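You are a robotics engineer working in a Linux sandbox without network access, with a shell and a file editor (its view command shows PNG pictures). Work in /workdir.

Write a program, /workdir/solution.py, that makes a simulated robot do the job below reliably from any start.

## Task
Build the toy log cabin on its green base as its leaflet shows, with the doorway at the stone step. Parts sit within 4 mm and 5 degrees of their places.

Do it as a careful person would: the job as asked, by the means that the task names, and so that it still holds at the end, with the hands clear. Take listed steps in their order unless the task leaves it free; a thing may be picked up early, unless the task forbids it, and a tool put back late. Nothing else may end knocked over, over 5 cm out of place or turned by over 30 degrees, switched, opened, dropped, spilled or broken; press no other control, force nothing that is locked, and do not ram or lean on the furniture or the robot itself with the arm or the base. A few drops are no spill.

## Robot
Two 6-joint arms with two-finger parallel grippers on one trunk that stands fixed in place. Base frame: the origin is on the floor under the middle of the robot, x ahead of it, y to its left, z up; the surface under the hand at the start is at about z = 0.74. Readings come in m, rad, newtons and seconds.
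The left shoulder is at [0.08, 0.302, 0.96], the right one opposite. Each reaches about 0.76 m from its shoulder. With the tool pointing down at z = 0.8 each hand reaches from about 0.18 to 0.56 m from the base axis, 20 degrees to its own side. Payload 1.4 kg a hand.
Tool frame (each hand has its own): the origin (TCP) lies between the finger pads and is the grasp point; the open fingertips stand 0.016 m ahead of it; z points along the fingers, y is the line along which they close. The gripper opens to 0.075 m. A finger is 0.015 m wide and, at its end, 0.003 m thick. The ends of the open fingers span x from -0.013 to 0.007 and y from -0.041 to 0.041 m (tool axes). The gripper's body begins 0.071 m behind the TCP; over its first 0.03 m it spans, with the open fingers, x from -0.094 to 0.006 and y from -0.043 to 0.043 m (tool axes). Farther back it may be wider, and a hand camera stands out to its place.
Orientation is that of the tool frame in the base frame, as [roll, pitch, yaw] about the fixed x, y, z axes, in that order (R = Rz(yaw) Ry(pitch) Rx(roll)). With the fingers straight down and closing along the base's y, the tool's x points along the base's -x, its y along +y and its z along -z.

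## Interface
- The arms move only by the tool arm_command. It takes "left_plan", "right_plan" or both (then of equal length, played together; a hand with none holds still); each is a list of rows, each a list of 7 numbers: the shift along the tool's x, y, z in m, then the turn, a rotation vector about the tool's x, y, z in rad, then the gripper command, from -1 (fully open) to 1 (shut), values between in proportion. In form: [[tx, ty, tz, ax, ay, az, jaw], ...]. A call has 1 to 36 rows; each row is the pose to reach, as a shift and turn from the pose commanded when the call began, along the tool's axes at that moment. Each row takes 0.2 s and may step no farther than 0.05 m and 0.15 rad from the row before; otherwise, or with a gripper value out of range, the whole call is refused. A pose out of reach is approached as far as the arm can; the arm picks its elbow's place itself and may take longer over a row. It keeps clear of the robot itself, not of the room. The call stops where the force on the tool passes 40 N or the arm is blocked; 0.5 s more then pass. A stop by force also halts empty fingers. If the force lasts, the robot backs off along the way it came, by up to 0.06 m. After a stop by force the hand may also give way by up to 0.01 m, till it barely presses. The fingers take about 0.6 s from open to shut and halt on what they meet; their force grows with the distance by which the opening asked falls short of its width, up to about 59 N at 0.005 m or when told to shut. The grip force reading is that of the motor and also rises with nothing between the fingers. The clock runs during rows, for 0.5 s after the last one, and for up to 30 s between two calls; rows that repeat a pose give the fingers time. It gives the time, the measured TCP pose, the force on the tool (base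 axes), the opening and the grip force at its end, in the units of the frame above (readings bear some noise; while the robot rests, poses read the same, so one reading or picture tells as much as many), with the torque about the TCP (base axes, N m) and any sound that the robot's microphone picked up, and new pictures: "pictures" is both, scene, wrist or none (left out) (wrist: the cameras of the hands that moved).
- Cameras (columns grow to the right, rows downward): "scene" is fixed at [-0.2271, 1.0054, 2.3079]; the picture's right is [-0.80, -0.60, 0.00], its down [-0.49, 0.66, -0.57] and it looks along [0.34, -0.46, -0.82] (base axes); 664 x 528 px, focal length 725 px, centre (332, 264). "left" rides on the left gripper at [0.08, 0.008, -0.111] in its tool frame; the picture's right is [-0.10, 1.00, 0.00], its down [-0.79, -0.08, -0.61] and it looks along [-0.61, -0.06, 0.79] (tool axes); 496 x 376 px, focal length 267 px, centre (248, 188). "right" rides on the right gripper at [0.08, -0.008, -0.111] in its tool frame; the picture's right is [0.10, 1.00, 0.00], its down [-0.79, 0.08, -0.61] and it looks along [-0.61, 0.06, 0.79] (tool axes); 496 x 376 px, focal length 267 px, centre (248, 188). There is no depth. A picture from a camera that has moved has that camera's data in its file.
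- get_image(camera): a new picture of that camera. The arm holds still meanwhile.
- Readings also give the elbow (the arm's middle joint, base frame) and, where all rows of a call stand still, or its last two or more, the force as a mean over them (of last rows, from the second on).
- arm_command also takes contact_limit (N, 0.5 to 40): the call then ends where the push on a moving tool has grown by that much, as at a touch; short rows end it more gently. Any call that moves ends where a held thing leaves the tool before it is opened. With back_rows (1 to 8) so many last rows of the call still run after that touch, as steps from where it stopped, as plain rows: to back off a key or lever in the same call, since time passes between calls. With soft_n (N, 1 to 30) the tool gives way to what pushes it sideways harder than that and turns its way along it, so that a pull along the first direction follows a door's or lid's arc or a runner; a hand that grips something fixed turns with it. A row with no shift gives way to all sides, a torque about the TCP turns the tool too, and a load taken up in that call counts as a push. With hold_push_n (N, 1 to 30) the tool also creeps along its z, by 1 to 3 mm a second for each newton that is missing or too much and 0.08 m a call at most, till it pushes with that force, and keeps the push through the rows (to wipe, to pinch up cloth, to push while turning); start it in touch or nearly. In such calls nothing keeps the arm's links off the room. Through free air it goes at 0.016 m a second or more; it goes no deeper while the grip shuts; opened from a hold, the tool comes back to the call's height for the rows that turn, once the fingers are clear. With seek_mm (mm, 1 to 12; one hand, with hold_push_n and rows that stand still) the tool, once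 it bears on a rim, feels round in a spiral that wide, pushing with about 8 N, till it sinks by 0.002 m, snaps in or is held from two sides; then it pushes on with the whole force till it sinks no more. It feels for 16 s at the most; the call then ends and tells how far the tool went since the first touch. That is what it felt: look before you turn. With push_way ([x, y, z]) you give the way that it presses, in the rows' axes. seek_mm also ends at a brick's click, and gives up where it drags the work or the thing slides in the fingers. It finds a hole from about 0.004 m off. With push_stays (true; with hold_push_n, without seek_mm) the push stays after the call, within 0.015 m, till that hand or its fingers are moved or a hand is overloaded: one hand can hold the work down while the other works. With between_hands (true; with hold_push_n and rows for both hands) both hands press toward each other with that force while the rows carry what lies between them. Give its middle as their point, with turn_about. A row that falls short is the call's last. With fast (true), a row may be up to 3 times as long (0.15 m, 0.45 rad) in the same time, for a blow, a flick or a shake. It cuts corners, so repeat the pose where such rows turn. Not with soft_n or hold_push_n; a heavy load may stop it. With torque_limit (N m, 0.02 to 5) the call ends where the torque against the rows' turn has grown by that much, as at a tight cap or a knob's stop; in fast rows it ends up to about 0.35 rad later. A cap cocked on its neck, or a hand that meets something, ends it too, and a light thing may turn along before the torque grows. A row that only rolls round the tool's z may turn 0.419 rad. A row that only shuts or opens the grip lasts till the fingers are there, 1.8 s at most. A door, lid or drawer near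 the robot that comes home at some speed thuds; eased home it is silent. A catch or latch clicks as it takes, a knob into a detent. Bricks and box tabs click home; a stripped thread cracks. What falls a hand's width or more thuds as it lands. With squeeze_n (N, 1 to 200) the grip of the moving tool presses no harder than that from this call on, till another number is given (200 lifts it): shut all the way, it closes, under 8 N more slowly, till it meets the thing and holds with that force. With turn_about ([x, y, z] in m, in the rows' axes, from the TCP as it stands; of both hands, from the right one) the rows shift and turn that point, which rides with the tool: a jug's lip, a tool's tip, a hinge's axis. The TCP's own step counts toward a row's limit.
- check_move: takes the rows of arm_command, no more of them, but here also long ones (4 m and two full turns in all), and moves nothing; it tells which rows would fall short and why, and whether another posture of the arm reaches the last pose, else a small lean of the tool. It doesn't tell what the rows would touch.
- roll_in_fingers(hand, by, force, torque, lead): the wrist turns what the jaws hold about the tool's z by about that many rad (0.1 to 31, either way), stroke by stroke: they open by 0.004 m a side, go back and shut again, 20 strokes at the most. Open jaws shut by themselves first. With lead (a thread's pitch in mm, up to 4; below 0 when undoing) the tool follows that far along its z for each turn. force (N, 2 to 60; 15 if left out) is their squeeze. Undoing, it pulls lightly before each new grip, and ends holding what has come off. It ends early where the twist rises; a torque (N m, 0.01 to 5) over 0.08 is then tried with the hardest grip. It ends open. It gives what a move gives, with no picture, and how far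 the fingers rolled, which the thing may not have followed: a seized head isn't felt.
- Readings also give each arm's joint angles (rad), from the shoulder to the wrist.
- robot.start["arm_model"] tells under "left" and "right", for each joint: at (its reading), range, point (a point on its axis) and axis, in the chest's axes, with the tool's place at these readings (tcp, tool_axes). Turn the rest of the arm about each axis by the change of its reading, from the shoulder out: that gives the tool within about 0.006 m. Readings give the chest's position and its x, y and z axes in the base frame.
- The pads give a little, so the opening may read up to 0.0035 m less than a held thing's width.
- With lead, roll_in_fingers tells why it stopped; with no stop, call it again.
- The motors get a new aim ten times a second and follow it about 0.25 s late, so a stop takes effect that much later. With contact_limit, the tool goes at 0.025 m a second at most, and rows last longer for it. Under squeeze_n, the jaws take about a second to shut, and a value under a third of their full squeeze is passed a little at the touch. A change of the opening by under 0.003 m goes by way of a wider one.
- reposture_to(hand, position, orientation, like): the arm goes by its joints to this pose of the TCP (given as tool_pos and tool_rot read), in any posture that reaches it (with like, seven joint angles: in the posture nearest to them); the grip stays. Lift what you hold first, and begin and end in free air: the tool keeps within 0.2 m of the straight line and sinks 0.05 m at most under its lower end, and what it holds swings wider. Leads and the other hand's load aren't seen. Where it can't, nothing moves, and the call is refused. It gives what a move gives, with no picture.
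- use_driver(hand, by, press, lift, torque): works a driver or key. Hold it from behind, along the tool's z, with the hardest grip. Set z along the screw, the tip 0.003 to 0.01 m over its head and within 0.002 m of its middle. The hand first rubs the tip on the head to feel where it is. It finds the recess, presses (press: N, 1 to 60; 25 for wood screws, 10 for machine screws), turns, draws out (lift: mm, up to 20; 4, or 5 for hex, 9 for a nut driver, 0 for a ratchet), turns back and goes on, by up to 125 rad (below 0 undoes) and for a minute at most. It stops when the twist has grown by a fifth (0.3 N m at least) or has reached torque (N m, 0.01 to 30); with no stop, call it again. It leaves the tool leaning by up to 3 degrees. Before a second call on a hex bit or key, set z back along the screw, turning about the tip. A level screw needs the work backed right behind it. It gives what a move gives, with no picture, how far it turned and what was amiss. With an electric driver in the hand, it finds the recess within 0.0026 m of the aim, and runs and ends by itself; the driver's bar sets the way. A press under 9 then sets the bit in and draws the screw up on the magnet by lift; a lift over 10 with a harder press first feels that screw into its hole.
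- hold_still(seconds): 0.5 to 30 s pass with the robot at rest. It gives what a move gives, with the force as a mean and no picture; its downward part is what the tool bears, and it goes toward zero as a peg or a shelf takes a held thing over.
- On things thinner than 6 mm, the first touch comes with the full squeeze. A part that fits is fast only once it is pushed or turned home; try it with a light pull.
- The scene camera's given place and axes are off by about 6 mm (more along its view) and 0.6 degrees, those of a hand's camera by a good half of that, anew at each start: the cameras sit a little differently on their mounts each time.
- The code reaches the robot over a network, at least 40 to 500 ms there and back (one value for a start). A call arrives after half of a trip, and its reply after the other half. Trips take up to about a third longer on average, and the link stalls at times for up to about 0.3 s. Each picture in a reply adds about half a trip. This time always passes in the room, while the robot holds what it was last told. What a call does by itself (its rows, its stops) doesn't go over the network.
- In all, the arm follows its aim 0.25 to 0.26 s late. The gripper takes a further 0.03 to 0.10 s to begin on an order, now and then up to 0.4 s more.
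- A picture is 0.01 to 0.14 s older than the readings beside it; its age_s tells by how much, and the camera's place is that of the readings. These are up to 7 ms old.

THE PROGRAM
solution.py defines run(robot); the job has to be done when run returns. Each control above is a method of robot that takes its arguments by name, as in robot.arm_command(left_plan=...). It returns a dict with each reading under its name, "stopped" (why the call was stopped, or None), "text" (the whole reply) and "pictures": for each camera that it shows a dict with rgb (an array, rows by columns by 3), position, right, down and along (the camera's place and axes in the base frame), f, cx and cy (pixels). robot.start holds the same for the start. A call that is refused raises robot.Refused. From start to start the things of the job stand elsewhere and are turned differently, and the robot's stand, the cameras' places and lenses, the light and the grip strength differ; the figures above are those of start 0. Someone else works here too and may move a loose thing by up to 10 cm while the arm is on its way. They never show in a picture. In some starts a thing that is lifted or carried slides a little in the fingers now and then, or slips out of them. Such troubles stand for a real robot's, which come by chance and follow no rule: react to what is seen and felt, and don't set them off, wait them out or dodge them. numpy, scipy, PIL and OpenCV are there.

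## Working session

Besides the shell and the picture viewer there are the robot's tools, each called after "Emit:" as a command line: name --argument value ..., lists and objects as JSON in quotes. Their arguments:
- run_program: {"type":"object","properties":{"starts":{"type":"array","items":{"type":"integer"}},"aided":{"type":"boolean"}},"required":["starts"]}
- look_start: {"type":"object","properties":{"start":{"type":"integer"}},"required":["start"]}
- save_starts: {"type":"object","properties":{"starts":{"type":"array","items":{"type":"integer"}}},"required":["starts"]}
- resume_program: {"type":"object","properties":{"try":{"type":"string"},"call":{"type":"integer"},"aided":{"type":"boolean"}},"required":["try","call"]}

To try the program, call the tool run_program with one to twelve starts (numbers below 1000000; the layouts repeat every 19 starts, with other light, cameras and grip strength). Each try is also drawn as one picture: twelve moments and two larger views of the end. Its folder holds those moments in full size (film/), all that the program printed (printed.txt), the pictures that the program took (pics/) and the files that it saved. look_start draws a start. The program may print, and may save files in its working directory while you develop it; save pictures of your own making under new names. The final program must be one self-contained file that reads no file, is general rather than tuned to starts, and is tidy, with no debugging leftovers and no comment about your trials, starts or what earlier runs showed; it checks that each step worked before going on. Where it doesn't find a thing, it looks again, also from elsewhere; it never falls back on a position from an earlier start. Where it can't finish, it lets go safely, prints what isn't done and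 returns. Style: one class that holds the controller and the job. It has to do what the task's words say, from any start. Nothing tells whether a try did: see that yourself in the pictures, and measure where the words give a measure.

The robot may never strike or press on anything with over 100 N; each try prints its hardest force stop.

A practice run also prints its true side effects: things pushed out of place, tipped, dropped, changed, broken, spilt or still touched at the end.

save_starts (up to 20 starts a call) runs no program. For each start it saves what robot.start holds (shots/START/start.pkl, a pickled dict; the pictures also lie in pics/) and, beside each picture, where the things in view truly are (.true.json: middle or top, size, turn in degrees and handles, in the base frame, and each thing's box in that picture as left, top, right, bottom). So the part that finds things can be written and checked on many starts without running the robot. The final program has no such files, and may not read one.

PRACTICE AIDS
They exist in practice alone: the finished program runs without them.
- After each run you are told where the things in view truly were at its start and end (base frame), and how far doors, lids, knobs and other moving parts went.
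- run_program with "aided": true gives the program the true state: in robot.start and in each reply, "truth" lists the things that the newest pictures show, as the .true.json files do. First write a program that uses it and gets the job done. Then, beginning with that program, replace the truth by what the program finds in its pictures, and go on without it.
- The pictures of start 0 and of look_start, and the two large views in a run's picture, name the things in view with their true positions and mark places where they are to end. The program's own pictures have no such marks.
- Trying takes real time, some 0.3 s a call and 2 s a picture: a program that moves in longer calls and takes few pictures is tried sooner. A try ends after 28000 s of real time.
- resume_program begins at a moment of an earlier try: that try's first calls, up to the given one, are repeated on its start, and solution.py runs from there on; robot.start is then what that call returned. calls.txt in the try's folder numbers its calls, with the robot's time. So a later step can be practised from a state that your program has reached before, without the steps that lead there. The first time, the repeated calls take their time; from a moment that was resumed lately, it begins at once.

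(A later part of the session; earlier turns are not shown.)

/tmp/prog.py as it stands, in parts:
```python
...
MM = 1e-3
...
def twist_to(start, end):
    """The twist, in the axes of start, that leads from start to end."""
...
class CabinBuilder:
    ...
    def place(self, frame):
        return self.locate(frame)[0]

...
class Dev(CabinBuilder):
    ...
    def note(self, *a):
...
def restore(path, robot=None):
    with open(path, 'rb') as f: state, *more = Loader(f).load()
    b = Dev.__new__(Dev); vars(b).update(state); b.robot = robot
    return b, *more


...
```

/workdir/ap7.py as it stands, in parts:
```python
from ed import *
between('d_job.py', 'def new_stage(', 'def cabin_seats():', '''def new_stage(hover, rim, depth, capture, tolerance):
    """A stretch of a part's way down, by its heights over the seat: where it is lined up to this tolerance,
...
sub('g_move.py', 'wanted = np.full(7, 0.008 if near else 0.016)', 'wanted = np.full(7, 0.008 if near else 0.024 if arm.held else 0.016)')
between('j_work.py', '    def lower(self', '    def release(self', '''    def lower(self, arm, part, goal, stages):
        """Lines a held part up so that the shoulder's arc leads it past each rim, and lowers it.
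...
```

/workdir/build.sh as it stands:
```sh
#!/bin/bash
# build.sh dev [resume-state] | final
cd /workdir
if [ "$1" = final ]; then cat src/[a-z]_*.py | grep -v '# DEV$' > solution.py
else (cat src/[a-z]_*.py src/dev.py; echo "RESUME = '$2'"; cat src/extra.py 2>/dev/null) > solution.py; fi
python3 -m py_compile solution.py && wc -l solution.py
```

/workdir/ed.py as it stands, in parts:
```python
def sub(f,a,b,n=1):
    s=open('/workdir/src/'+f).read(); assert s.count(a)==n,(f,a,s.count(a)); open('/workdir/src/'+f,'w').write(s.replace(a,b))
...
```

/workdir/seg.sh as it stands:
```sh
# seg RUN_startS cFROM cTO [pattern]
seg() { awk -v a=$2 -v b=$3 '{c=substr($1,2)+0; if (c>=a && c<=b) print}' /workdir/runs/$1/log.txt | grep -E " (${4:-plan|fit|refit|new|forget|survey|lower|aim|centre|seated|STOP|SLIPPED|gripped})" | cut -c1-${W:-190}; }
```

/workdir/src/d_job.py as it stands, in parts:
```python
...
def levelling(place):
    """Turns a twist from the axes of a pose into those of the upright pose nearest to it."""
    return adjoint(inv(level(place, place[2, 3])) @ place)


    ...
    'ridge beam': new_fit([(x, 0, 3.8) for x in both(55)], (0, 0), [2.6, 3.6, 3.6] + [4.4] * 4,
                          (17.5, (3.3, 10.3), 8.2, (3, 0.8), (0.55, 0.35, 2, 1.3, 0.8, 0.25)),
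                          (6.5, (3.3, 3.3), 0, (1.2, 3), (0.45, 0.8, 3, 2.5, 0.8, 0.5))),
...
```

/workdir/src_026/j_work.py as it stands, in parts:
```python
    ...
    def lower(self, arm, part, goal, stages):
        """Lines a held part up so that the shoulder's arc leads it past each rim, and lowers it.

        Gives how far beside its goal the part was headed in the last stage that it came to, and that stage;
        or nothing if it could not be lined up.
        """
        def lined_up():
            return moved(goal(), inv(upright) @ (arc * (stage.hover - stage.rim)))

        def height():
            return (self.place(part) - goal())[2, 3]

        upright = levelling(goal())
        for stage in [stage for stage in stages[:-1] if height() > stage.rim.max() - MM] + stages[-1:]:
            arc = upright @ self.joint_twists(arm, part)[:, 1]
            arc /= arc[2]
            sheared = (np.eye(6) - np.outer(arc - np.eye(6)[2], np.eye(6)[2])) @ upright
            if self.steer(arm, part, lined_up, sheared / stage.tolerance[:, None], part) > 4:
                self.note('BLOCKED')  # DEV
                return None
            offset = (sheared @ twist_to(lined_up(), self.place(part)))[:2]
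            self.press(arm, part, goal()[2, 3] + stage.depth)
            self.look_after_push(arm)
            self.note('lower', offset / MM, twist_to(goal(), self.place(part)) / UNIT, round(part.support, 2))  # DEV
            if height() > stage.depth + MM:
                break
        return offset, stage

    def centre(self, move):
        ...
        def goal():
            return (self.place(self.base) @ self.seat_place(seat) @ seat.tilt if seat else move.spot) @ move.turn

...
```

```bash
cd /workdir; cat src/e_class.py src/g_move.py src/h_survey.py
```

```text
class GiveUp(Exception):
    """The job cannot be carried on."""


class Slipped(Exception):
    """A part has left the fingers."""


class CabinBuilder:
    """What is known of the arms and the parts, the means to move and look, and the job itself."""

    def __init__(self, robot):
        self.robot = robot
        self.mean, self.cov = np.zeros(0), np.zeros((0, 0))
        self.arms = [self.new_arm('left', 1), self.new_arm('right', -1)]
        self.base, self.parts, self.seats = None, [], SEATS
        self.interest, self.table = 1.0 * IN_REACH, np.zeros(len(CELLS))
        self.fixtures = [(SHAPES['robot'], np.eye(4)), (SHAPES['unseen'], pose((0.5, 0, TABLE_Z)))]
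        self.sides = np.array([-0.44, 0.56])
        self.setbacks, self.lost, self.searched = Counter(), set(), False
        self.random = np.random.default_rng(0)

    # The filter. A frame hangs on its parent by an anchor pose and a small, uncertain twist.

    def new_slot(self, sigma):
        slot = slice(len(self.mean), len(self.mean) + len(sigma))
        self.mean, self.cov = np.pad(self.mean, (0, len(sigma))), np.pad(self.cov, (0, len(sigma)))
        self.cov[slot, slot] = np.diag(sigma ** 2)
        return slot

    def new_frame(self, parent, anchor, sigma, **more):
        return Record(parent=parent, anchor=anchor, slot=self.new_slot(sigma), **more)

    def new_arm(self, name, side):
        start = self.robot.start
        chain = arm_chain(start, name)
        angles = joint_readings(chain, start, name)
        arm = Record(name=name, side=side, chain=chain, angles=angles, command=angles,
                     lag=np.zeros(6), push=np.zeros((2, 6)), opening=OPEN, width=start[name + '_width'],
                     held=None, parked=False, views=None, cast=colour_cast(start['pictures'][name]),
                     parent=self.new_frame(None, np.eye(4), spread(6, 6, 6, 0.4, 0.4, 0.4)),
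                     slot=self.new_slot(ARM_ERRORS))
        arm.hand = self.new_frame(arm, np.eye(4), spread(1.5, 1.5, 1.5, 0.5, 0.5, 0.5), kind='hand')
        arm.camera = self.new_frame(arm.hand, camera_mount(side), spread(2.5, 2.5, 4.5, 0.35, 0.35, 0.35))
        return arm

    def errors(self, arm, angles, lag):
        """What has to be added to an arm's joint readings, and the terms that make it up."""
        terms = error_terms(arm.chain, angles, lag)
        return terms @ self.mean[arm.slot] - PLAY * lag, terms

    def true_angles(self, arm):
        return arm.angles + self.errors(arm, arm.angles, arm.lag)[0]

    def local(self, frame):
        return moved(frame.anchor, self.mean[frame.slot])

    def locate(self, frame):
        """A frame's pose in the room, and how its twist depends on the filter's state."""
        if frame is None:
            return np.eye(4), np.zeros((6, len(self.mean)))
        if hasattr(frame, 'chain'):
            errors, terms = self.errors(frame, frame.angles, frame.lag)
            local, twists, _ = forward(frame.chain, frame.angles + errors)
            own = twists @ terms
        else:
            local, own = self.local(frame), np.eye(6)
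        place, effect = self.locate(frame.parent)
        effect = adjoint(inv(local)) @ effect
        effect[:, frame.slot] += own
        return place @ local, effect

    def place(self, frame):
        return self.locate(frame)[0]

    def relate(self, viewer, frames):
        """The poses of frames as seen from another, and how their twists depend on the state."""
        origin, by_viewer = self.locate(viewer)
        places, effects = zip(*map(self.locate, frames))
        places = inv(origin) @ np.array(places)
        return places, np.vstack([effect - adjoint(inv(place)) @ by_viewer
                                  for place, effect in zip(places, effects)])

    def loosen(self, frame, sigma):
        self.cov[frame.slot, frame.slot] += np.diag(sigma ** 2)

    def reset(self, frame, parent, anchor, sigma):
        frame.parent, frame.anchor = parent, anchor
        self.mean[frame.slot] = self.cov[frame.slot] = self.cov[:, frame.slot] = 0
        self.loosen(frame, sigma)

    def hand_over(self, frame, parent):
        """Hangs a frame on another parent and keeps all that is known of it."""
        places, effect = self.relate(parent, [frame])
        change = np.eye(len(self.mean))
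        change[frame.slot] = effect
        frame.parent, frame.anchor = parent, places[0]
        self.mean[frame.slot] = 0
        self.cov = change @ self.cov @ change.T

    def gain(self, effect, information):
        return self.cov @ effect.T @ inv(np.eye(len(effect)) + information @ effect @ self.cov @ effect.T)

    def cov_after(self, effect, information):
        gain = self.gain(effect, information)
        kept = np.eye(len(self.mean)) - gain @ information @ effect
        cov = kept @ self.cov @ kept.T + gain @ information @ gain.T
        return (cov + cov.T) / 2

    def assume(self, viewer, frame, place, sigma):
        """Takes in that a frame has this pose as seen from another."""
        (seen,), effect = self.relate(viewer, [frame])
        information = np.diag(sigma ** -2)
        self.mean = self.mean + self.gain(effect, information) @ information @ twist_to(seen, place)
        self.cov = self.cov_after(effect, information)

    # Looking.

    def match(self, view, arm, bodies, trust, reaches, prior):
        """Fits the state to a picture's edges. Gives each body's support and edges found, and the covariance."""
        solids = [body.solid for body in bodies]
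        places, effect = self.relate(arm.camera, bodies)
        for reach in reaches:
            edges = visible_edges(view, solids, places)
            start = edge_motion(view, edges, places)[0]
            offsets, clear = find_edges(view, edges, start, reach)
            for _ in range(3):
                pixels, slopes = edge_motion(view, edges, places)
                miss = offsets - ((pixels - start) * edges.normals).sum(1)
                weight = clear * trust[edges.body] * (edges.coloured | (reach < 5))
                weight = weight / (1 + (2 * miss / reach) ** 2) ** 2
                weight /= (1 + np.bincount(edges.body, weight)[edges.body] / 60) * (reach / 2) ** 2
                information, pull = normal_equations(edges, slopes, miss, weight, len(bodies))
                gain = self.gain(effect, information)
                self.mean = prior + gain @ (pull + information @ effect @ (self.mean - prior))
                places, effect = self.relate(arm.camera, bodies)
        found = (clear > 0) & (abs(miss) < 1.3)
        self.shown = Record(edges=edges, pixels=pixels, miss=miss, clear=clear, found=found)  # DEV
        return Record(support=np.array([support(edges, slopes, found, i) for i in range(len(bodies))]),
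                      found=np.bincount(edges.body, found, len(bodies)),
                      mean=self.mean, cov=self.cov_after(effect, information))

    def outline(self, view, arm, body):
        return silhouette(view, body.solid, inv(self.place(arm.camera)) @ self.place(body))

    def view_from(self, arm, picture):
        """A picture made ready for use. The robot's trunk and the hand hide some of it."""
        view, arm.hand.solid = make_view(picture, arm.cast), hand_shape(round(arm.width, 4))
        view.blocked = behind_robot(view, self.place(arm.camera))
        view.hidden = grown(view.blocked | self.outline(view, arm, arm.hand), 4)
        view.hidden[250:] = True
        return view

    def fit_fingers(self, arm, picture):
        view = self.view_from(arm, picture)
        self.cov = self.match(view, arm, [arm.hand], np.ones(1), (24, 16, *REACHES), self.mean).cov

    # Moving. Paths are planned in true joint angles.

    def solve(self, arm, hands, bend=LEAST_BEND):
        """The true joint angles that bring the hand to these poses, and whether they do."""
        return inverse(arm.chain, inv(self.local(arm.parent)) @ hands @ inv(self.local(arm.hand)), bend)

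    def hand_at(self, arm, angles):
        return self.local(arm.parent) @ forward(arm.chain, angles)[0] @ self.local(arm.hand)

    def reading_for(self, arm, angles, lag):
        return angles - self.errors(arm, angles - self.errors(arm, angles, lag)[0], lag)[0]

    def take_readings(self, arm, angles):
        turn, arm.angles = angles - arm.angles, angles
        arm.lag = np.clip(arm.lag + turn / PLAY, -1, 1)
        kept, drift = np.exp(-norm(turn) / 0.4), slice(arm.slot.stop - 6, arm.slot.stop)
        self.mean[drift] *= kept
        self.cov[drift] *= kept
        self.cov[:, drift] *= kept
        self.cov[drift, drift] += np.diag(DRIFT ** 2) * (1 - kept ** 2)

    def send(self, arm, commands, opening=None, **options):
        """Plays joint commands as rows; a new opening comes with the last. Gives the last reply.

        Rows count from the pose last commanded. A call that is cut short leaves that pose unknown,
        so it is then set anew; a stop also takes the other hand's command back to where that hand is.
        """
        for first in range(0, len(commands), 36):
            tools = forward(arm.chain, np.array([arm.command, *commands[first:first + 36]]))[0]
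            rows = np.c_[twist_to(tools[0], tools[1:]), np.full(len(tools) - 1, 1 - 2 * arm.opening / OPEN)]
            last = first + 36 >= len(commands)
            if last and opening is not None:
                arm.opening, rows[-1, 6] = opening, 1 - 2 * opening / OPEN
            reply = self.robot.arm_command(**{arm.name + '_plan': rows.tolist()}, **(options if last else {}))
            arm.command = commands[first:first + 36][-1]
            if reply['stopped'] or 'out of reach' in reply['text']:
                self.note('STOP', reply['stopped'], [l for l in reply['text'].split('\n') if 'reach' in l])  # DEV
                return {**self.reanchor(arm, reply), 'stopped': reply['stopped'] or 'out of reach'}
        return reply

    def reanchor(self, arm, reply):
        for each in self.arms if reply['stopped'] else [arm]:
            each.command = joint_readings(each.chain, reply, each.name)
        with suppress(self.robot.Refused):
            reply = self.robot.reposture_to(hand=arm.name, position=reply[arm.name + '_tool_pos'],
                                            orientation=reply[arm.name + '_tool_rot'],
                                            like=reply[arm.name + '_joint angles'])
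        return reply

    def read(self, reply):
        for arm in self.arms:
            arm.width = reply[arm.name + '_width']
            self.take_readings(arm, joint_readings(arm.chain, reply, arm.name))

    def drive(self, arm, path, step=STRIDE, look=True, focus=None, free=True):
        """Moves through joint angles, making up for friction and backlash, and then looks.

        Joints that are to stay get a command in the middle of their dead band, where they don't creep.
        """
        commands, corners = [arm.command], []
        here, lag, way = self.true_angles(arm), arm.lag, np.zeros(6)
        for there in path:
            way = np.where(abs(there - here) > 1e-4, np.sign(there - here), way)
            lag = np.where(way, way, lag)
            lead = way * (dead_band(arm.chain, there) + np.where(way > 0, *arm.push)) - SAG
            if step < STRIDE:
                commands += joint_steps(arm.chain, commands[-1], self.reading_for(arm, here, lag) + lead, STRIDE)
            corners.append(self.reading_for(arm, there, lag))
            commands += joint_steps(arm.chain, commands[-1], corners[-1] + lead, step)
            here = there
        rest = max(2 - len(commands), min(1 + look * (1 + (here[2] < TRAVEL_BEND)), len(commands) // 4))
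        reply = self.send(arm, commands[1:] + commands[-1:] * rest, **({'pictures': 'wrist'} if look else {}))
        for corner in corners[:-1] if not reply['stopped'] else ():
            self.take_readings(arm, corner)
        self.read(reply)
        self.note('drive', len(commands) - 1 + rest, way.astype(int), (arm.angles - corners[-1]) * abs(way) * 1000, reply['stopped'] or '')  # DEV
        if step == STRIDE or reply['stopped']:
            arm.push = arm.push / 2
        elif free:
            self.learn(arm, way, arm.angles - corners[-1])
        if arm.held and (not holds(arm.held.grip, arm.width, MM) or 'left the tool' in (reply['stopped'] or '')):
            raise Slipped
        if look:
            pictures = reply.get('pictures') or self.robot.get_image(camera=arm.name)['pictures']
            self.observe(arm, pictures[arm.name], focus)
        return not reply['stopped']

    def learn(self, arm, way, miss):
        """Adapts to the joints' friction. A stretched elbow also shows how far out the command really lies."""
        arm.push = np.clip(arm.push - 0.5 * miss * way * np.array([way > 0, way < 0]), -0.005, 0.01)
        if arm.angles[2] < TRAVEL_BEND:
            arm.command = arm.command + FOLD * 0.4 * (np.clip(miss[2], -0.03, 0.03) - np.clip(miss[2], -0.004, 0.004))

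    def relax(self, arm, **options):
        self.drive(arm, [self.true_angles(arm)], CREEP, **options)

    def set_fingers(self, arm, opening):
        slack = joint_steps(arm.chain, arm.command, arm.angles - SAG, STRIDE) or [arm.command]
        self.read(self.send(arm, slack + slack[-1:], opening, squeeze_n=SQUEEZE))

    def joint_twists(self, arm, frame):
        """A frame's twist for each joint's turn, as columns."""
        return adjoint(inv(self.place(frame)) @ self.place(arm)) @ forward(arm.chain, self.true_angles(arm))[1]

    def nudge(self, arm, frame, goal, gauge, caution):
        """Brings a frame nearer to a goal, by those joints that do more good than their jitter harms."""
        in_tool = inv(self.place(arm)) @ self.place(frame)
        used = np.array(list(product((0, 1), repeat=6)))[:, None]
        there = np.tile(self.true_angles(arm), (len(used), 1))
        low, high = joint_limits(arm.chain)
        for _ in range(2):
            tools, twists, _ = forward(arm.chain, there)
            miss = gauge @ twist_to(self.local(arm.parent) @ tools @ in_tool, goal)[..., None]
            effects = gauge @ adjoint(inv(in_tool)) @ twists * used
            rows = np.swapaxes(effects, 1, 2)
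            turns = np.linalg.solve(rows @ effects + 100 * np.eye(6), rows @ miss)
            turns = np.clip(there + turns[..., 0], low - 0.025, high + 0.025) - there
            there = there + turns
        left = miss - effects @ turns[..., None]
        best = ((left ** 2).sum((1, 2)) + caution * ((effects * jitter(there[0])) ** 2).sum((1, 2))).argmin()
        return best > 0 and self.drive(arm, [there[best]], CREEP, look=False)

    def misfit(self, frame, goal, gauge):
        """How far a frame is from a goal. A gauge turns a twist into shares of what is allowed."""
        self.note('miss', twist_to(self.place(frame), goal) / UNIT, (gauge @ twist_to(self.place(frame), goal)))  # DEV
        return abs(gauge @ twist_to(self.place(frame), goal)).max()

    def settle(self, arm, frame, goal, gauge, tries):
        """Nudges a frame to a goal by the arm's readings alone. Says whether the arm has moved."""
        for done in range(tries):
            if self.misfit(frame, goal, gauge) < 1 + done / 15:
                return done > 0
            if not self.nudge(arm, frame, goal, gauge, 0.25 if done < tries - 2 else 1):
                return done > 0
        return True

    def steer(self, arm, frame, goal, gauge, focus):
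        """Settles and looks till a frame is seen at its goal, which is asked for anew after each look.

        Gives the misfit that is left.
        """
        for done in range(3):
            if self.misfit(frame, goal(), gauge) < 1.2 + done / 8 or self.apart(frame, goal()):
                break
            if not self.settle(arm, frame, goal(), gauge, 7):
                break
            self.relax(arm, focus=focus)
        return self.misfit(frame, goal(), gauge)

    def apart(self, frame, goal):
        """Whether a frame is too far from a goal to be nudged there."""
        return (abs(twist_to(self.place(frame), goal)) > spread(40, 40, 40, 20, 20, 20)).any()

    def hand_cloud(self, arm, opening):
        """The balls that stand for a hand and what it holds."""
        held = [carry_balls(self.local(arm.held), part_balls(arm.held.solid))] if arm.held else []
        return np.vstack([hand_balls(round(opening, 3)), *held])

    def obstacles(self, skip=None, seat=None):
        """What stands on the table now, or what will stand there when a seat's turn has come."""
        things = [part for part in self.things() if part is not skip and part.parent in (None, self.base)]
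        built = []
        if seat:
            turn = self.seats.index(seat)
            wanted = ('base', *[later.kind for later in self.seats[turn + 1:]])
            things = [part for part in things if part.kind.endswith(wanted) and part.parent is None]
            built = [(SHAPES[done.kind], self.place(self.base) @ done.place) for done in self.seats[:turn]]
        return [(part.solid, self.place(part)) for part in things] + built

    def room(self, arm, angles, opening, obstacles, loaded=True):
        """How much room an arm has at each of these postures; the fingers may come closest."""
        hands, wrist = self.hand_at(arm, angles), forward(arm.chain, angles)[2][..., 3:5, :]
        wrist = np.concatenate([carry(self.local(arm.parent), wrist), np.full((len(angles), 2, 1), 0.05)], -1)
        cloud = self.hand_cloud(arm, opening) if loaded else hand_balls(opening)
        balls = np.concatenate([carry_balls(hands, cloud), wrist], 1)
        gaps = np.minimum(room_between(balls, obstacles), room_between(balls, self.fixtures) - 0.004)
        y, z, radius = np.moveaxis(balls[..., 1:], -1, 0)
        gaps = np.minimum(gaps, np.minimum(y - self.sides[0], self.sides[1] - y) - radius)
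        gaps = np.minimum(gaps, np.minimum(y * arm.side + 0.27, z - TABLE_Z + np.where(radius, 0.008, 0.02)) - radius)
        return (gaps - 0.006 * (radius > 0)).min(1)

    def has_room(self, arm, hand, skip=None):
        """Whether a hand pose is in reach and clear of all but one part."""
        angles = self.solve(arm, hand[None])[0]
        return (norm(twist_to(self.hand_at(arm, angles[0]), hand)[:3]) < 0.004
                and self.room(arm, angles, max(arm.opening, arm.width), self.obstacles(skip))[0] > -0.002)

    def route(self, arm, hand):
        """The lowest path to a hand pose that keeps well over all that stands on the table."""
        opening, obstacles = max(arm.opening, arm.width), self.obstacles()
        goal = self.solve(arm, hand)[0]
        ends = self.hand_at(arm, np.array([self.true_angles(arm), goal]))
        x, y, z, radius = np.moveaxis(carry_balls(ends, self.hand_cloud(arm, opening)), -1, 0)
        near = norm(ends[0, :2, 3] - ends[1, :2, 3]) < 0.03 and norm(twist_to(*ends)[3:]) < 0.3
        floor = ends[:, 2, 3].max() if near else TABLE_Z + 0.064 + (ends[:, 2, 3] - z.min(1)).max()
        _, side, top = SHAPES['robot'].high
        under = (z - radius < top) & (abs(y) - radius < side)
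        ends[:, 0, 3] += np.maximum(0, (SHAPES['robot'].high[0] + 0.015 + radius - x) * under).max(1)
        bend, lows = LEAST_BEND if near else TRAVEL_BEND, self.solve(arm, ends)[0]
        wanted = np.full(7, 0.008 if near else 0.024 if arm.held else 0.016)
        wanted[[0, -1]] = np.minimum(wanted[0], self.room(arm, lows, opening, obstacles) - 0.002)
        routes = []
        for pull, height in product((0, 0.06, 0.14), floor + np.arange(0, 0.17, 0.02)):
            tops = ends.copy()
            tops[:, 2, 3] = np.maximum(ends[:, 2, 3], height)
            highs = self.solve(arm, tops)[0]
            vias = self.hand_at(arm, np.linspace(*self.solve(arm, tops, bend)[0], 4))
            vias[:, 2, 3] = np.linspace(*tops[:, 2, 3], 4)
            vias[:, 0, 3] -= np.clip(vias[:, 0, 3] - 0.42, 0, pull)
            path = np.vstack([lows[0], highs[0], self.solve(arm, vias, bend)[0], highs[1], lows[1]])
            rooms = self.room(arm, np.linspace(path[:-1], path[1:], 7).reshape(-1, 6), opening, obstacles)
            routes.append((np.maximum(wanted - rooms.reshape(7, -1), 0).sum(), path))
            if routes[-1][0] == 0:
                break
        path = np.vstack([min(routes, key=lambda route: route[0])[1], goal])
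        self.note('travel', len(routes), round(min(route[0] for route in routes) * 1000))  # DEV
        for i in reversed(range(len(path) - 1)):
            path[i] = np.where(abs(path[i] - path[i + 1]) < 0.01, path[i + 1], path[i])
        return path

    def travel(self, arm, hand, **options):
        """Takes a hand to a pose, with the other one out of the way. After a stop it tries once more, slowly."""
        for other in self.arms:
            if other is not arm and not other.parked:
                self.park(other)
        arm.parked = False
        return any(self.drive(arm, self.route(arm, hand), step, **options) for step in (STRIDE, STRIDE / 2))

    def park(self, arm):
        for height in (0.96, 1.02):
            hand = hand_pose((0.26, arm.side * 0.36, height), 10 * arm.side)
            arm.parked = arm.parked or self.drive(arm, self.route(arm, hand), look=False)
        if not arm.parked:
            raise GiveUp(f'the {arm.name} arm is stuck')

    # Finding the parts.

    def best_view(self, interest):
        """The arm and hand pose whose picture would show most of the cells of interest."""
        cells = np.arange(len(CELLS)).reshape(len(CELL_X), -1)[::4, ::4].ravel()
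        x, y, yaw, lean = np.array(list(product((0.25, 0.33, 0.41, 0.49), np.arange(-0.06, 0.5, 0.08),
                                                range(-90, 91, 30), (-10, 5, 20, 35)))).T
        views = []
        for arm in self.arms:
            hands = hand_pose(np.c_[x, y * arm.side, 0.955 + lean * MM], yaw * arm.side, lean)
            if arm.views is None:
                angles, reached = self.solve(arm, hands)
                arm.views = 1.0 * (reached & (self.room(arm, angles, OPEN, self.obstacles()) > 0.02))
            usable = np.flatnonzero(arm.views)
            hands = hands[usable]
            cameras = hands @ self.local(arm.camera)
            points = carry(inv(cameras), CELLS[cells])
            right, down = np.moveaxis(points[..., :2] / np.maximum(points[..., 2:], 0.01), -1, 0)
            worth = np.clip((0.85 - abs(right)) * 5, 0, 1) * np.clip((0.27 - abs(down + 0.39)) * 8, 0, 1)
            worth *= (cameras[:, :1, 3] > 0.32) | (CELLS[cells, 0] > 0.24)
            scores = worth * np.clip((0.55 - norm(points, axis=-1)) * 6, 0, 1) @ interest[cells]
            scores *= (0.8 if arm.parked else 1) * (1 - 0.3 * norm(hands[:, :3, 3] - self.place(arm.hand)[:3, 3], axis=1))
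            scores *= arm.views[usable]
            views.append((scores.max(), arm, hands[scores.argmax()], usable[scores.argmax()]))
        score, arm, hand, best = max(views, key=lambda view: view[0])
        arm.views[(np.hypot(x - x[best], y - y[best]) < 0.09) & (yaw == yaw[best])] *= 0.5
        return score, arm, hand

    def look_at(self, arm, point, yaw, lean, distance, focus=None):
        """Looks at a point from a given side, if there is room for that."""
        hand = hand_pose((0, 0, 0), yaw * arm.side, lean)
        hand[:3, 3] = point - carry(hand @ self.local(arm.camera), np.array([[0, -0.3, 0.95]]) * distance)[0]
        hand[2, 3] = max(hand[2, 3], point[2] + 0.1)
        angles = self.solve(arm, hand)[0]
        if self.room(arm, angles[None], OPEN, self.obstacles())[0] > 0.015:
            arm.opening = OPEN
            self.travel(arm, self.hand_at(arm, angles), focus=focus)

    def search(self, enough=np.inf):
        """Looks where there is most to see, till all parts are known and no view is worth enough."""
        for _ in range(30):
            if not self.missing() and enough == np.inf:
                break
            score, arm, hand = self.best_view(self.interest)
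            self.note('survey', round(score), len(self.parts))  # DEV
            if score < (1 if self.missing() else enough):
                break
            arm.opening = OPEN
            self.travel(arm, hand)
        self.searched = True

    def survey(self):
        """Looks round till the base, the leaflet and all parts are known."""
        for arm in self.arms:
            self.fit_fingers(arm, self.robot.start['pictures'][arm.name])
        spots = [(0.41, 0.02), (0.5, -0.05), (0.32, 0.05), (0.42, -0.12), (0.45, 0.15)]
        for arm, yaw, spot in product(self.arms, (-10, -70), spots):
            if self.base is None:
                self.look_at(arm, np.array([*spot, TABLE_Z]), yaw, 10, 0.35)
        if self.base is None:
            raise GiveUp('the base was not found')
        for arm in sorted(self.arms, key=lambda arm: arm.parked):
            for side in ((-80, 5, 0.28), (15, 15, 0.28)):
                self.look_at(arm, self.place(self.base)[:3, 3] + 0.02 * UP, *side)
        self.search(40)
        self.map_room()
        self.seats = sorted(SEATS, key=lambda seat: (seat.step, -(self.place(self.base) @ seat.place)[0, 3]))

    def map_room(self):
        """Takes the leaflet's place and the table's sides from the map."""
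        score, place = leaflet_place(self.table)
        if score > 0.4:
            self.fixtures[1] = (SHAPES['leaflet'], place)
        free = (self.table > 0).reshape(len(CELL_X), -1).sum(0) > 20
        self.sides = CELL_Y[free][[0, -1]]
        self.note('room', round(score, 2), place[:2, 3], round(np.arctan2(place[1, 0], place[0, 0]) / DEG), self.sides)  # DEV
```

```bash
cd /workdir; cat > t.py <<'EOF'
from ed import *
sub('d_job.py','(17.5, (3.3, 10.3), 8.2,','(17.5, (3.3, 12), 8.2,')
sub('j_work.py','''        Gives how far beside its goal the part was headed in the last stage that it came to, and that stage;
        or nothing if it could not be lined up.''','''        Gives how far beside its goal the part was headed at the rim nearest to where it has got, and that
        rim's stage; or nothing if it could not be lined up.''')
sub('j_work.py','''        upright = levelling(goal())
        for stage in [''','''        upright, passes = levelling(goal()), []
        for stage in [''')
sub('j_work.py','''            offset = (sheared @ twist_to(lined_up(), self.place(part)))[:2]
''','''            passes.append(((sheared @ twist_to(lined_up(), self.place(part)))[:2], stage))
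''')
sub('j_work.py',"self.note('lower', offset / MM,","self.note('lower', passes[-1][0] / MM,")
sub('j_work.py','''        return offset, stage
''','''        return min(passes, key=lambda each: abs(each[1].rim.max() - height()))
''')
EOF
python3 t.py; ./build.sh dev; cat load.py mock.py; ls runs/026_start82/st/seat*; . ./seg.sh; seg 026_start82 235 330 "plan|lower|SLIP|forget|new|gripped"
```

```text
2123 solution.py
import os; os.environ["OMP_NUM_THREADS"]=os.environ["OPENBLAS_NUM_THREADS"]="1"
import glob,pickle,time,sys
_src=''.join(open(f).read() for f in sorted(glob.glob('/workdir/src/[a-z]_*.py'))+['/workdir/src/dev.py'])
open('/tmp/prog.py','w').write(_src)
exec(compile(_src,'/tmp/prog.py','exec'))
from mont import mont
Dev.saving=False; Dev.quiet=False
PAL=np.array([(200,120,60),(0,200,0),(0,200,255),(0,70,150),(0,0,255),(128,128,128)],np.uint8)
def rundir(n): return '/workdir/runs/'+n if '_' in str(n) else glob.glob('/workdir/runs/%03d_*'%int(n))[0]
def picture(run,n):
    b,arm,p,focus=restore(rundir(run)+'/st/%03d.pkl'%n); p['rgb']=cv2.imdecode(p['rgb'],1); b.n-=1; return b,arm,p,focus
def crop(run,n,box,k,gamma=0.6):
    b,arm,p,f=picture(run,n); x0,y0,x1,y1=box
    im=(255*(p['rgb'][y0:y1,x0:x1,::-1]/255.)**gamma).astype(np.uint8)
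    return cv2.resize(im,None,fx=k,fy=k,interpolation=cv2.INTER_CUBIC)
from load import *
import time
# dry run of the job logic: the arm goes where it is told and pictures confirm what is believed
class Mock(Dev):
    def drive(self, arm, path, step=STRIDE, look=True, focus=None, free=True):
        self.robot.calls+=1
        arm.angles=self.reading_for(arm,np.array(path[-1]),arm.lag)
        if look:
            for p in self.things(): p.support=1
        return True
    def set_fingers(self, arm, opening):
        arm.opening=opening; arm.width=arm.held.grip.width-0.001 if arm.held else opening
if __name__=='__main__':
    d=rundir(sys.argv[1]); f=sorted(glob.glob(d+'/st/seat%02d_*'%int(sys.argv[2])))[0]
    b=restore(f,Record(calls=0,Refused=KeyError))[0]; b.__class__=Mock; b.saving=False; b.quiet=True; b.lines=[]; b.survey=lambda:None
    t=time.time(); b.run(); print('\n'.join(l[:110] for l in b.lines if l.split()[2] in ('plan','aim','BLOCKED')),time.time()-t)
runs/026_start82/st/seat00_c30.pkl
runs/026_start82/st/seat01_c47.pkl
runs/026_start82/st/seat02_c66.pkl
runs/026_start82/st/seat03_c97.pkl
runs/026_start82/st/seat04_c118.pkl
runs/026_start82/st/seat05_c133.pkl
runs/026_start82/st/seat06_c150.pkl
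runs/026_start82/st/seat07_c170.pkl
runs/026_start82/st/seat08_c185.pkl
runs/026_start82/st/seat08_c187.pkl
runs/026_start82/st/seat09_c208.pkl
runs/026_start82/st/seat10_c232.pkl
runs/026_start82/st/seat10_c757.pkl
runs/026_start82/st/seat10_c798.pkl
runs/026_start82/st/seat10_c889.pkl
runs/026_start82/st/seat11_c1041.pkl
runs/026_start82/st/seat11_c1097.pkl
runs/026_start82/st/seat11_c1147.pkl
runs/026_start82/st/seat11_c1194.pkl
runs/026_start82/st/seat11_c1245.pkl
runs/026_start82/st/seat11_c253.pkl
runs/026_start82/st/seat11_c262.pkl
runs/026_start82/st/seat11_c316.pkl
runs/026_start82/st/seat11_c361.pkl
runs/026_start82/st/seat11_c411.pkl
runs/026_start82/st/seat11_c455.pkl
runs/026_start82/st/seat11_c511.pkl
runs/026_start82/st/seat11_c580.pkl
runs/026_start82/st/seat11_c638.pkl
runs/026_start82/st/seat11_c697.pkl
runs/026_start82/st/seat11_c917.pkl
runs/026_start82/st/seat11_c985.pkl
c236 p105 gripped 19.4 of 21.0
c249 p110 lower [-0.141, 0.312] [ 1.2  1.6 -0.5 -0.1 -0.2 -0.1] 0.83
c253 p112 plan long log left 0.3 [0.562, 0.231] (-12, 0, 0, 20, 0, 0) seat 11
c257 p113 gripped 19.7 of 21.0
c260 p114 SLIPPED
c261 p114 forget long log
c263 p116 new long log 0.97 0.85 0
c263 p116 plan long log left 0.3 [0.566, 0.222] (-12, 0, 0, 20, 0, 0) seat 11
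c269 p117 gripped 19.6 of 21.0
c277 p121 lower [-0.605, -0.231] [ 1.3  0.3  5.7 -1.1 -0.  -0.3] 0.59
c284 p124 lower [-0.177, -0.185] [ 0.5 -0.4  5.5 -1.4 -0.1  0.4] 0.61
c292 p127 lower [0.278, 0.492] [ 0.6  0.4  5.6 -2.5  0.  -0.3] 0.6
c305 p130 lower [-0.478, 0.225] [ 0.6  0.7  5.9 -2.9 -0.2  0.1] 0.6
c313 p134 lower [0.947, -0.0] [ 1.9  0.4  2.3 -0.4 -0.2  0.2] 0.72
c316 p136 plan long log right 0.0 [0.35, -0.082] (-12, 0, 0, 10, 0, 0) seat 11
c321 p137 gripped 19.7 of 21.0
c330 p141 lower [-0.057, 0.35] [-0.5  1.1  4.1 -0.7 -0.   0. ] 0.71
```

```bash
cd /workdir; ./build.sh dev /workdir/runs/026_start82/st/seat11_c262.pkl; python3 - <<'EOF'
from load import *
b=restore('/workdir/runs/026_start82/st/seat11_c262.pkl')[0]
print(b.lost, len(b.parts))
EOF
```

```text
2123 solution.py
{'chimney', 'medium log', 'long log'} 17
```

Emit:
resume_program --try "026_start82" --call 262 --aided true

```text
start 82: the program ran to its end; ended at 1388 s after 490 calls; force stops 0; side effects: none; picture: runs/027_start82/film.png
truly, at the start (base frame, m): cabin base middle [0.514, -0.03, 0.756], turned 106.0 degrees; short log middle [0.398, 0.397, 0.75], turned 64.0 degrees; short log middle [0.362, 0.293, 0.75], turned -71.0 degrees; long log middle [0.335, 0.068, 0.75], turned -93.0 degrees; medium log middle [0.439, -0.196, 0.75], turned -3.0 degrees; medium log middle [0.433, -0.258, 0.75], turned 0.0 degrees; short log middle [0.463, 0.392, 0.75], turned -61.0 degrees; short log middle [0.624, 0.402, 0.75], turned -79.0 degrees; long log middle [0.416, 0.202, 0.75], turned 95.0 degrees; medium log middle [0.402, -0.296, 0.75], turned 1.0 degrees; medium log middle [0.426, -0.378, 0.75], turned 10.0 degrees; long log middle [0.483, 0.199, 0.75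], turned -87.0 degrees; long log middle [0.567, 0.238, 0.75], turned -100.0 degrees; gable middle [0.459, -0.55, 0.765], turned -58.0 degrees; roof panel middle [0.562, -0.292, 0.749], turned -93.0 degrees; gable middle [0.531, -0.465, 0.765], turned -86.0 degrees
truly, at the end (base frame, m): cabin base middle [0.514, -0.03, 0.756], turned 106.0 degrees; short log middle [0.527, 0.031, 0.772], turned 106.0 degrees; short log middle [0.557, -0.075, 0.772], turned -75.0 degrees; long log middle [0.465, -0.045, 0.772], turned -74.0 degrees; medium log middle [0.518, -0.086, 0.782], turned 16.0 degrees; medium log middle [0.517, -0.087, 0.802], turned 15.0 degrees; short log middle [0.556, -0.076, 0.792], turned -75.0 degrees; short log middle [0.526, 0.03, 0.792], turned -74.0 degrees; long log middle [0.464, -0.045, 0.792], turned 106.0 degrees; medium log middle [0.487, 0.019, 0.802], turned 16.0 degrees; medium log middle [0.488, 0.02, 0.782], turned 16.0 degrees; long log middle [0.54, -0.023, 0.811], turned -74.0 degrees; long log middle [0.463, -0.045, 0.811], turned -74.0 degrees; gable middle [0.486, 0.021, 0.837], turned 106.0 degrees; roof panel middle [0.539, -0.022, 0.847], turned -74.0 degrees; gable middle [0.516, -0.085, 0.837], turned -74.0 degrees
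pictures 279 calls 752 clock 1387.9 real 1302 parts 18
```

```bash
cd /workdir; . ./seg.sh; seg 027_start82 235 930 "plan|lower|SLIP|forget|new|gripped|BLOCK|seated" | cut -c1-150
```

```text
c263 p116 new long log 0.97 0.84 0
c263 p116 plan long log left 0.3 [0.566, 0.222] (-12, 0, 0, 20, 0, 0) seat 11
c264 p117 new long log 1 0.67 1
c264 p117 new long log 1 0.64 1
c264 p117 new fallen long log 1 0.33 1
c264 p117 new fallen long log 1 0.22 1
c264 p117 new half fallen long log 1 0.82 1
c264 p117 new half fallen long log 1 0.7 1
c264 p117 plan half fallen long log left 5.8 [0.566, 0.222] (20, 0, 180, 0, 16, 0) [0.51, 0.28]
c265 p118 new long log 1 0.93 1
c265 p118 new long log 1 0.94 1
c265 p118 new fallen long log 1 0.66 1
c265 p118 new fallen long log 1 0.31 1
c265 p118 new half fallen long log 1 0.91 1
c265 p118 new half fallen long log 1 0.67 1
c265 p118 new chimney 0.96 0.96 1
c269 p118 gripped 19.8 of 21.0
c275 p122 lower [-1.786, -1.772] [-1.6 -1.4  1.5 -0.4  0.1 -0. ] 0.73
c276 p122 forget half fallen long log
c277 p123 new chimney 0.89 0.99 1
c278 p124 new long log 0.99 0.97 0
c278 p124 plan long log left 0.3 [0.508, 0.283] (-12, 0, 0, 20, 0, 0) seat 11
c279 p125 new long log 1 0.49 1
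c279 p125 new long log 1 0.52 1
c279 p125 new fallen long log 1 0.95 1
c279 p125 new fallen long log 1 0.71 1
c279 p125 new half fallen long log 1 0.49 1
c279 p125 new half fallen long log 1 0.53 1
c279 p125 plan fallen long log left 5.6 [0.508, 0.283] (-20, 0, 0, 0, -16, 0) [0.51, 0.28]
c280 p126 new long log 1 0.56 1
c280 p126 new long log 1 0.6 1
c280 p126 new fallen long log 1 0.94 1
c280 p126 new fallen long log 1 0.62 1
c280 p126 new half fallen long log 1 0.67 1
c280 p126 new half fallen long log 1 0.8 1
c283 p126 gripped 19.6 of 21.0
c291 p130 lower [-0.197, -2.415] [ 0.3 -0.8  2.3 -0.8 -0.6 -0.2] 0.87
c292 p130 forget fallen long log
c294 p132 new long log 0.96 0.81 0
c294 p132 plan long log left 0.3 [0.508, 0.278] (-12, 0, 0, 20, 0, 0) seat 11
c295 p133 new long log 1 0.67 1
c295 p133 new long log 1 0.67 1
c295 p133 new fallen long log 1 0.16 1
c295 p133 new fallen long log 1 0.3 1
c295 p133 new half fallen long log 1 0.57 1
c295 p133 new half fallen long log 1 0.83 1
c297 p133 gripped 19.5 of 21.0
c312 p138 lower [-0.461, -0.575] [-1.1 -0.9  3.5  2.1  0.1 -0. ] 0.6
c328 p143 lower [-0.021, -0.323] [-0.7 -0.5  3.9  2.9 -0.5 -0.1] 0.6
c343 p147 lower [-0.502, -0.658] [-1.1 -0.8  4.2  3.4  0.1 -0. ] 0.61
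c368 p152 lower [0.148, -0.082] [-0.8  0.   3.3  5.5 -0.2 -0.1] 0.56
c370 p153 seated long log [ 0.9 -0.9 -0.7  0.6  0.2 -0.2] [-0.253, -0.705] 0.77
c370 p153 seated long log [ 0.9  3.5  1.9  0.3  0.1 -0.1] [1.993, 1.771] 0.73
c371 p154 new chimney 0.9 0.92 1
c371 p154 seated long log [ 0.9 -0.9  0.1 -0.9  0.2 -0.1] [0.506, 0.191] 0.91
c371 p154 seated long log [ 1.1  3.3  3.1  0.3  0.3 -0.3] [3.369, 2.883] 0.93
c372 p155 seated long log [ 0.7  3.4  2.9  0.7  0.1 -0.1] [3.056, 2.825] 0.92
c372 p155 plan long log right 0.0 [0.449, -0.049] (-12, 0, 0, 0, 0, 0) seat 11
c377 p156 gripped 19.5 of 21.0
c396 p162 lower [-0.589, 1.56] [-1.   2.1  1.4  0.8  0.2 -0. ] 0.8
c404 p166 seated long log [-0.9 -0.9 -0.1 -0.2 -0.3  0.1] [-0.054, 0.431] 0.86
c404 p166 seated long log [-1.1  1.8  1.7  0.2 -0.4 -0.2] [1.363, 2.212] 0.89
c405 p167 seated long log [-0.8 -1.4  0.   0.1  0.6 -0. ] [0.934, -0.247] 0.93
c405 p167 seated long log [-0.5  0.4  2.   0.2 -0.4  0.2] [1.602, 2.419] 0.89
c405 p167 plan gable right 0.0 [0.505, -0.473] (-14, 0, 0, 10, 0, 0) seat 12
c411 p169 gripped 17.5 of 17.8
c425 p174 lower [0.757, -0.297] [-0.  -0.6  0.9 -1.2  0.7  0. ] 0.81
c433 p178 seated gable [-0.4 -1.1  0.2  1.5  0.5 -0.2] [0.743, 0.027] 0.86
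c433 p178 plan gable right 3.4 [0.43, -0.556] (15, 0, 0, 20, 0, 0) seat 13
c438 p179 gripped 17.4 of 17.8
c456 p184 BLOCKED
c461 p187 lower [-2.158, 2.158] [-2.1  2.3  1.1  0.2  0.3  0.3] 0.96
c464 p189 seated long log [-0.8 -0.8 -0.3 -1.1  0.2 -0.8] [0.177, -0.219] 0.94
c464 p189 seated long log [-0.1  0.4  1.1 -1.1 -0.3 -0.1] [0.802, 1.411] 0.96
c464 p189 plan gable left 0.3 [0.348, -0.001] (-14, 0, 0, 20, 0, 0) seat 13
c468 p190 gripped 17.6 of 17.8
c484 p196 lower [-0.251, 0.349] [ 0.1 -0.6  0.6 -0.8 -1.  -0.9] 0.48
c488 p198 seated gable [ 0.1  0.4 -0.  -0.1  0.2  0.9] [0.147, -0.087] 0.7
c488 p198 seated gable [ 7.3 -0.5  2.8  1.2 -0.5  0.2] [2.571, 3.237] 0.65
c489 p199 seated gable [ 0.1  0.7 -0.3  0.2  0.1  0.8] [-0.149, -0.229] 0.59
c489 p199 seated gable [ 3.7 -1.4  0.7 -0.  -0.5  0.3] [0.458, 1.137] 0.91
c490 p200 seated gable [ 3.  -0.9 -0.2 -0.1 -0.3  0.3] [-0.257, 0.116] 0.77
c491 p201 seated gable [ 3.2 -0.8 -0.5  0.3  0.1  0.7] [-0.368, -0.455] 0.81
c491 p201 plan ridge beam right 14.9 [0.709, -0.059] (-74, 0, 0, 45, 0, -15) [0.39, -0.2]
c498 p203 gripped 11.1 of 12.0
c499 p204 forget chimney
c504 p207 lower [-0.612, 1.021] [-0.8  0.9  1.2 -0.8 -0.5 -0.2] 0.92
c508 p209 new chimney 0.91 0.91 0
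c508 p209 new fallen chimney 0.88 0.77 1
c508 p209 plan ridge beam right 0.9 [0.391, -0.199] (-14, 0, 0, -20, 0, 0) seat 14
c512 p210 gripped 11.3 of 12.0
c533 p216 lower [-1.046, -0.543] [-1.7 -0.9 13.9 -0.4  1.1  0.2] 0.97
c557 p221 lower [0.51, -0.18] [ 0.2 -0.8  8.7  0.2  0.6 -0.2] 0.97
c565 p224 lower [0.266, 0.014] [ 0.3 -0.9 -0.1 -0.4  0.6 -0.1] 0.96
c573 p228 seated ridge beam [-0.1 -0.8 -0.7 -0.   0.1  0.1] [-0.3, -0.566] 0.88
c574 p229 seated ridge beam [-0.2 -0.4 -0.1 -0.  -0.6 -0.1] [-0.417, 0.639] 0.67
c574 p229 plan roof panel right 5.6 [0.54, -0.301] (0, 0, 90, 55, 0, 0) seat 15
c577 p230 gripped 4.9 of 5.4
c606 p236 lower [-0.148, 0.5] [ 0.8 -1.4  0.4  3.6  0.  -0.3] 0.72
c612 p239 new chimney 0.76 0.81 1
c612 p239 seated roof panel [ 0.7  1.9 -0.4  0.4  0.6  0.2] [0.431, -0.104] 0.54
c612 p239 plan roof panel right 1.8 [0.681, -0.345] (0, 0, 90, 40, 0, 0) seat 16
c615 p240 gripped 4.8 of 5.4
c623 p244 lower [-0.305, 0.219] [-1.   0.1  2.9  2.4 -0.4  0. ] 0.51
c627 p246 seated roof panel [ 1.   0.9  0.8 -0.5 -0.1  0.5] [0.438, 0.356] 0.88
c628 p247 forget chimney
c628 p247 new roof panel 0.81 0.19 0
c628 p247 new short log 0.72 0.7 0
c628 p247 new short log 0.85 0.77 0
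c628 p247 new roof panel 0.77 0.19 0
c629 p248 forget short log
c629 p248 forget short log
c629 p248 seated roof panel [-0.   2.2 -0.4  0.1  0.3  0.6] [0.499, 0.254] 0.85
c629 p248 seated roof panel [ 0.8  1.5  0.5 -0.1 -0.4  0.3] [-0.161, 0.283] 0.79
c630 p249 seated roof panel [ 0.4  2.3 -1.6  0.4  0.   0.3] [-0.98, -0.68] 0.83
c633 p251 new chimney 0.91 0.94 0
c633 p251 new fallen chimney 0.9 0.86 1
c633 p251 plan chimney left 2.7 [0.641, 0.249] (0, 0, 0, 30, 0, 0) seat 17
c638 p253 gripped 25.8 of 26.0
c662 p259 lower [-1.08, -0.491] [ 0.7  1.  15.6 -2.3  0.6  2.3] 0.97
c688 p264 lower [0.056, 0.837] [ 4.4  4.6 16.5 -1.  -0.5 -1.4] 0.83
c704 p268 lower [0.148, 0.223] [-1.8 -1.4 10.8 -2.3  0.4 -0.7] 0.91
c723 p272 lower [-0.079, 0.217] [ 0.2 -0.4 -0.7 -2.8  1.4 -2.3] 0.77
c746 p276 lower [0.616, 0.553] [-0.1  0.3 -0.8 -2.9  1.5 -0.7] 0.73
c750 p278 seated roof panel [ 0.3  2.1 -1.5  0.4  0.2  0.1] [0.355, -0.135] 0.89
c750 p278 seated roof panel [0.9 2.2 1.1 0.2 0.2 0.2] [0.1, -0.201] 0.81
c750 p278 seated chimney [-1.7 -2.5 -0.3  0.1  0.7  0. ] [-0.1] 0.97
c751 p279 seated roof panel [ 0.3  2.3 -1.5  0.  -0.1  0.1] [0.006, 0.141] 0.69
c751 p279 seated roof panel [ 1.   2.4  0.7  0.1  0.  -0. ] [-0.312, -0.414] 0.66
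c751 p279 seated chimney [-2.1 -2.7 -0.4 -0.1  1.7 -0.3] [-0.3] 0.9
```

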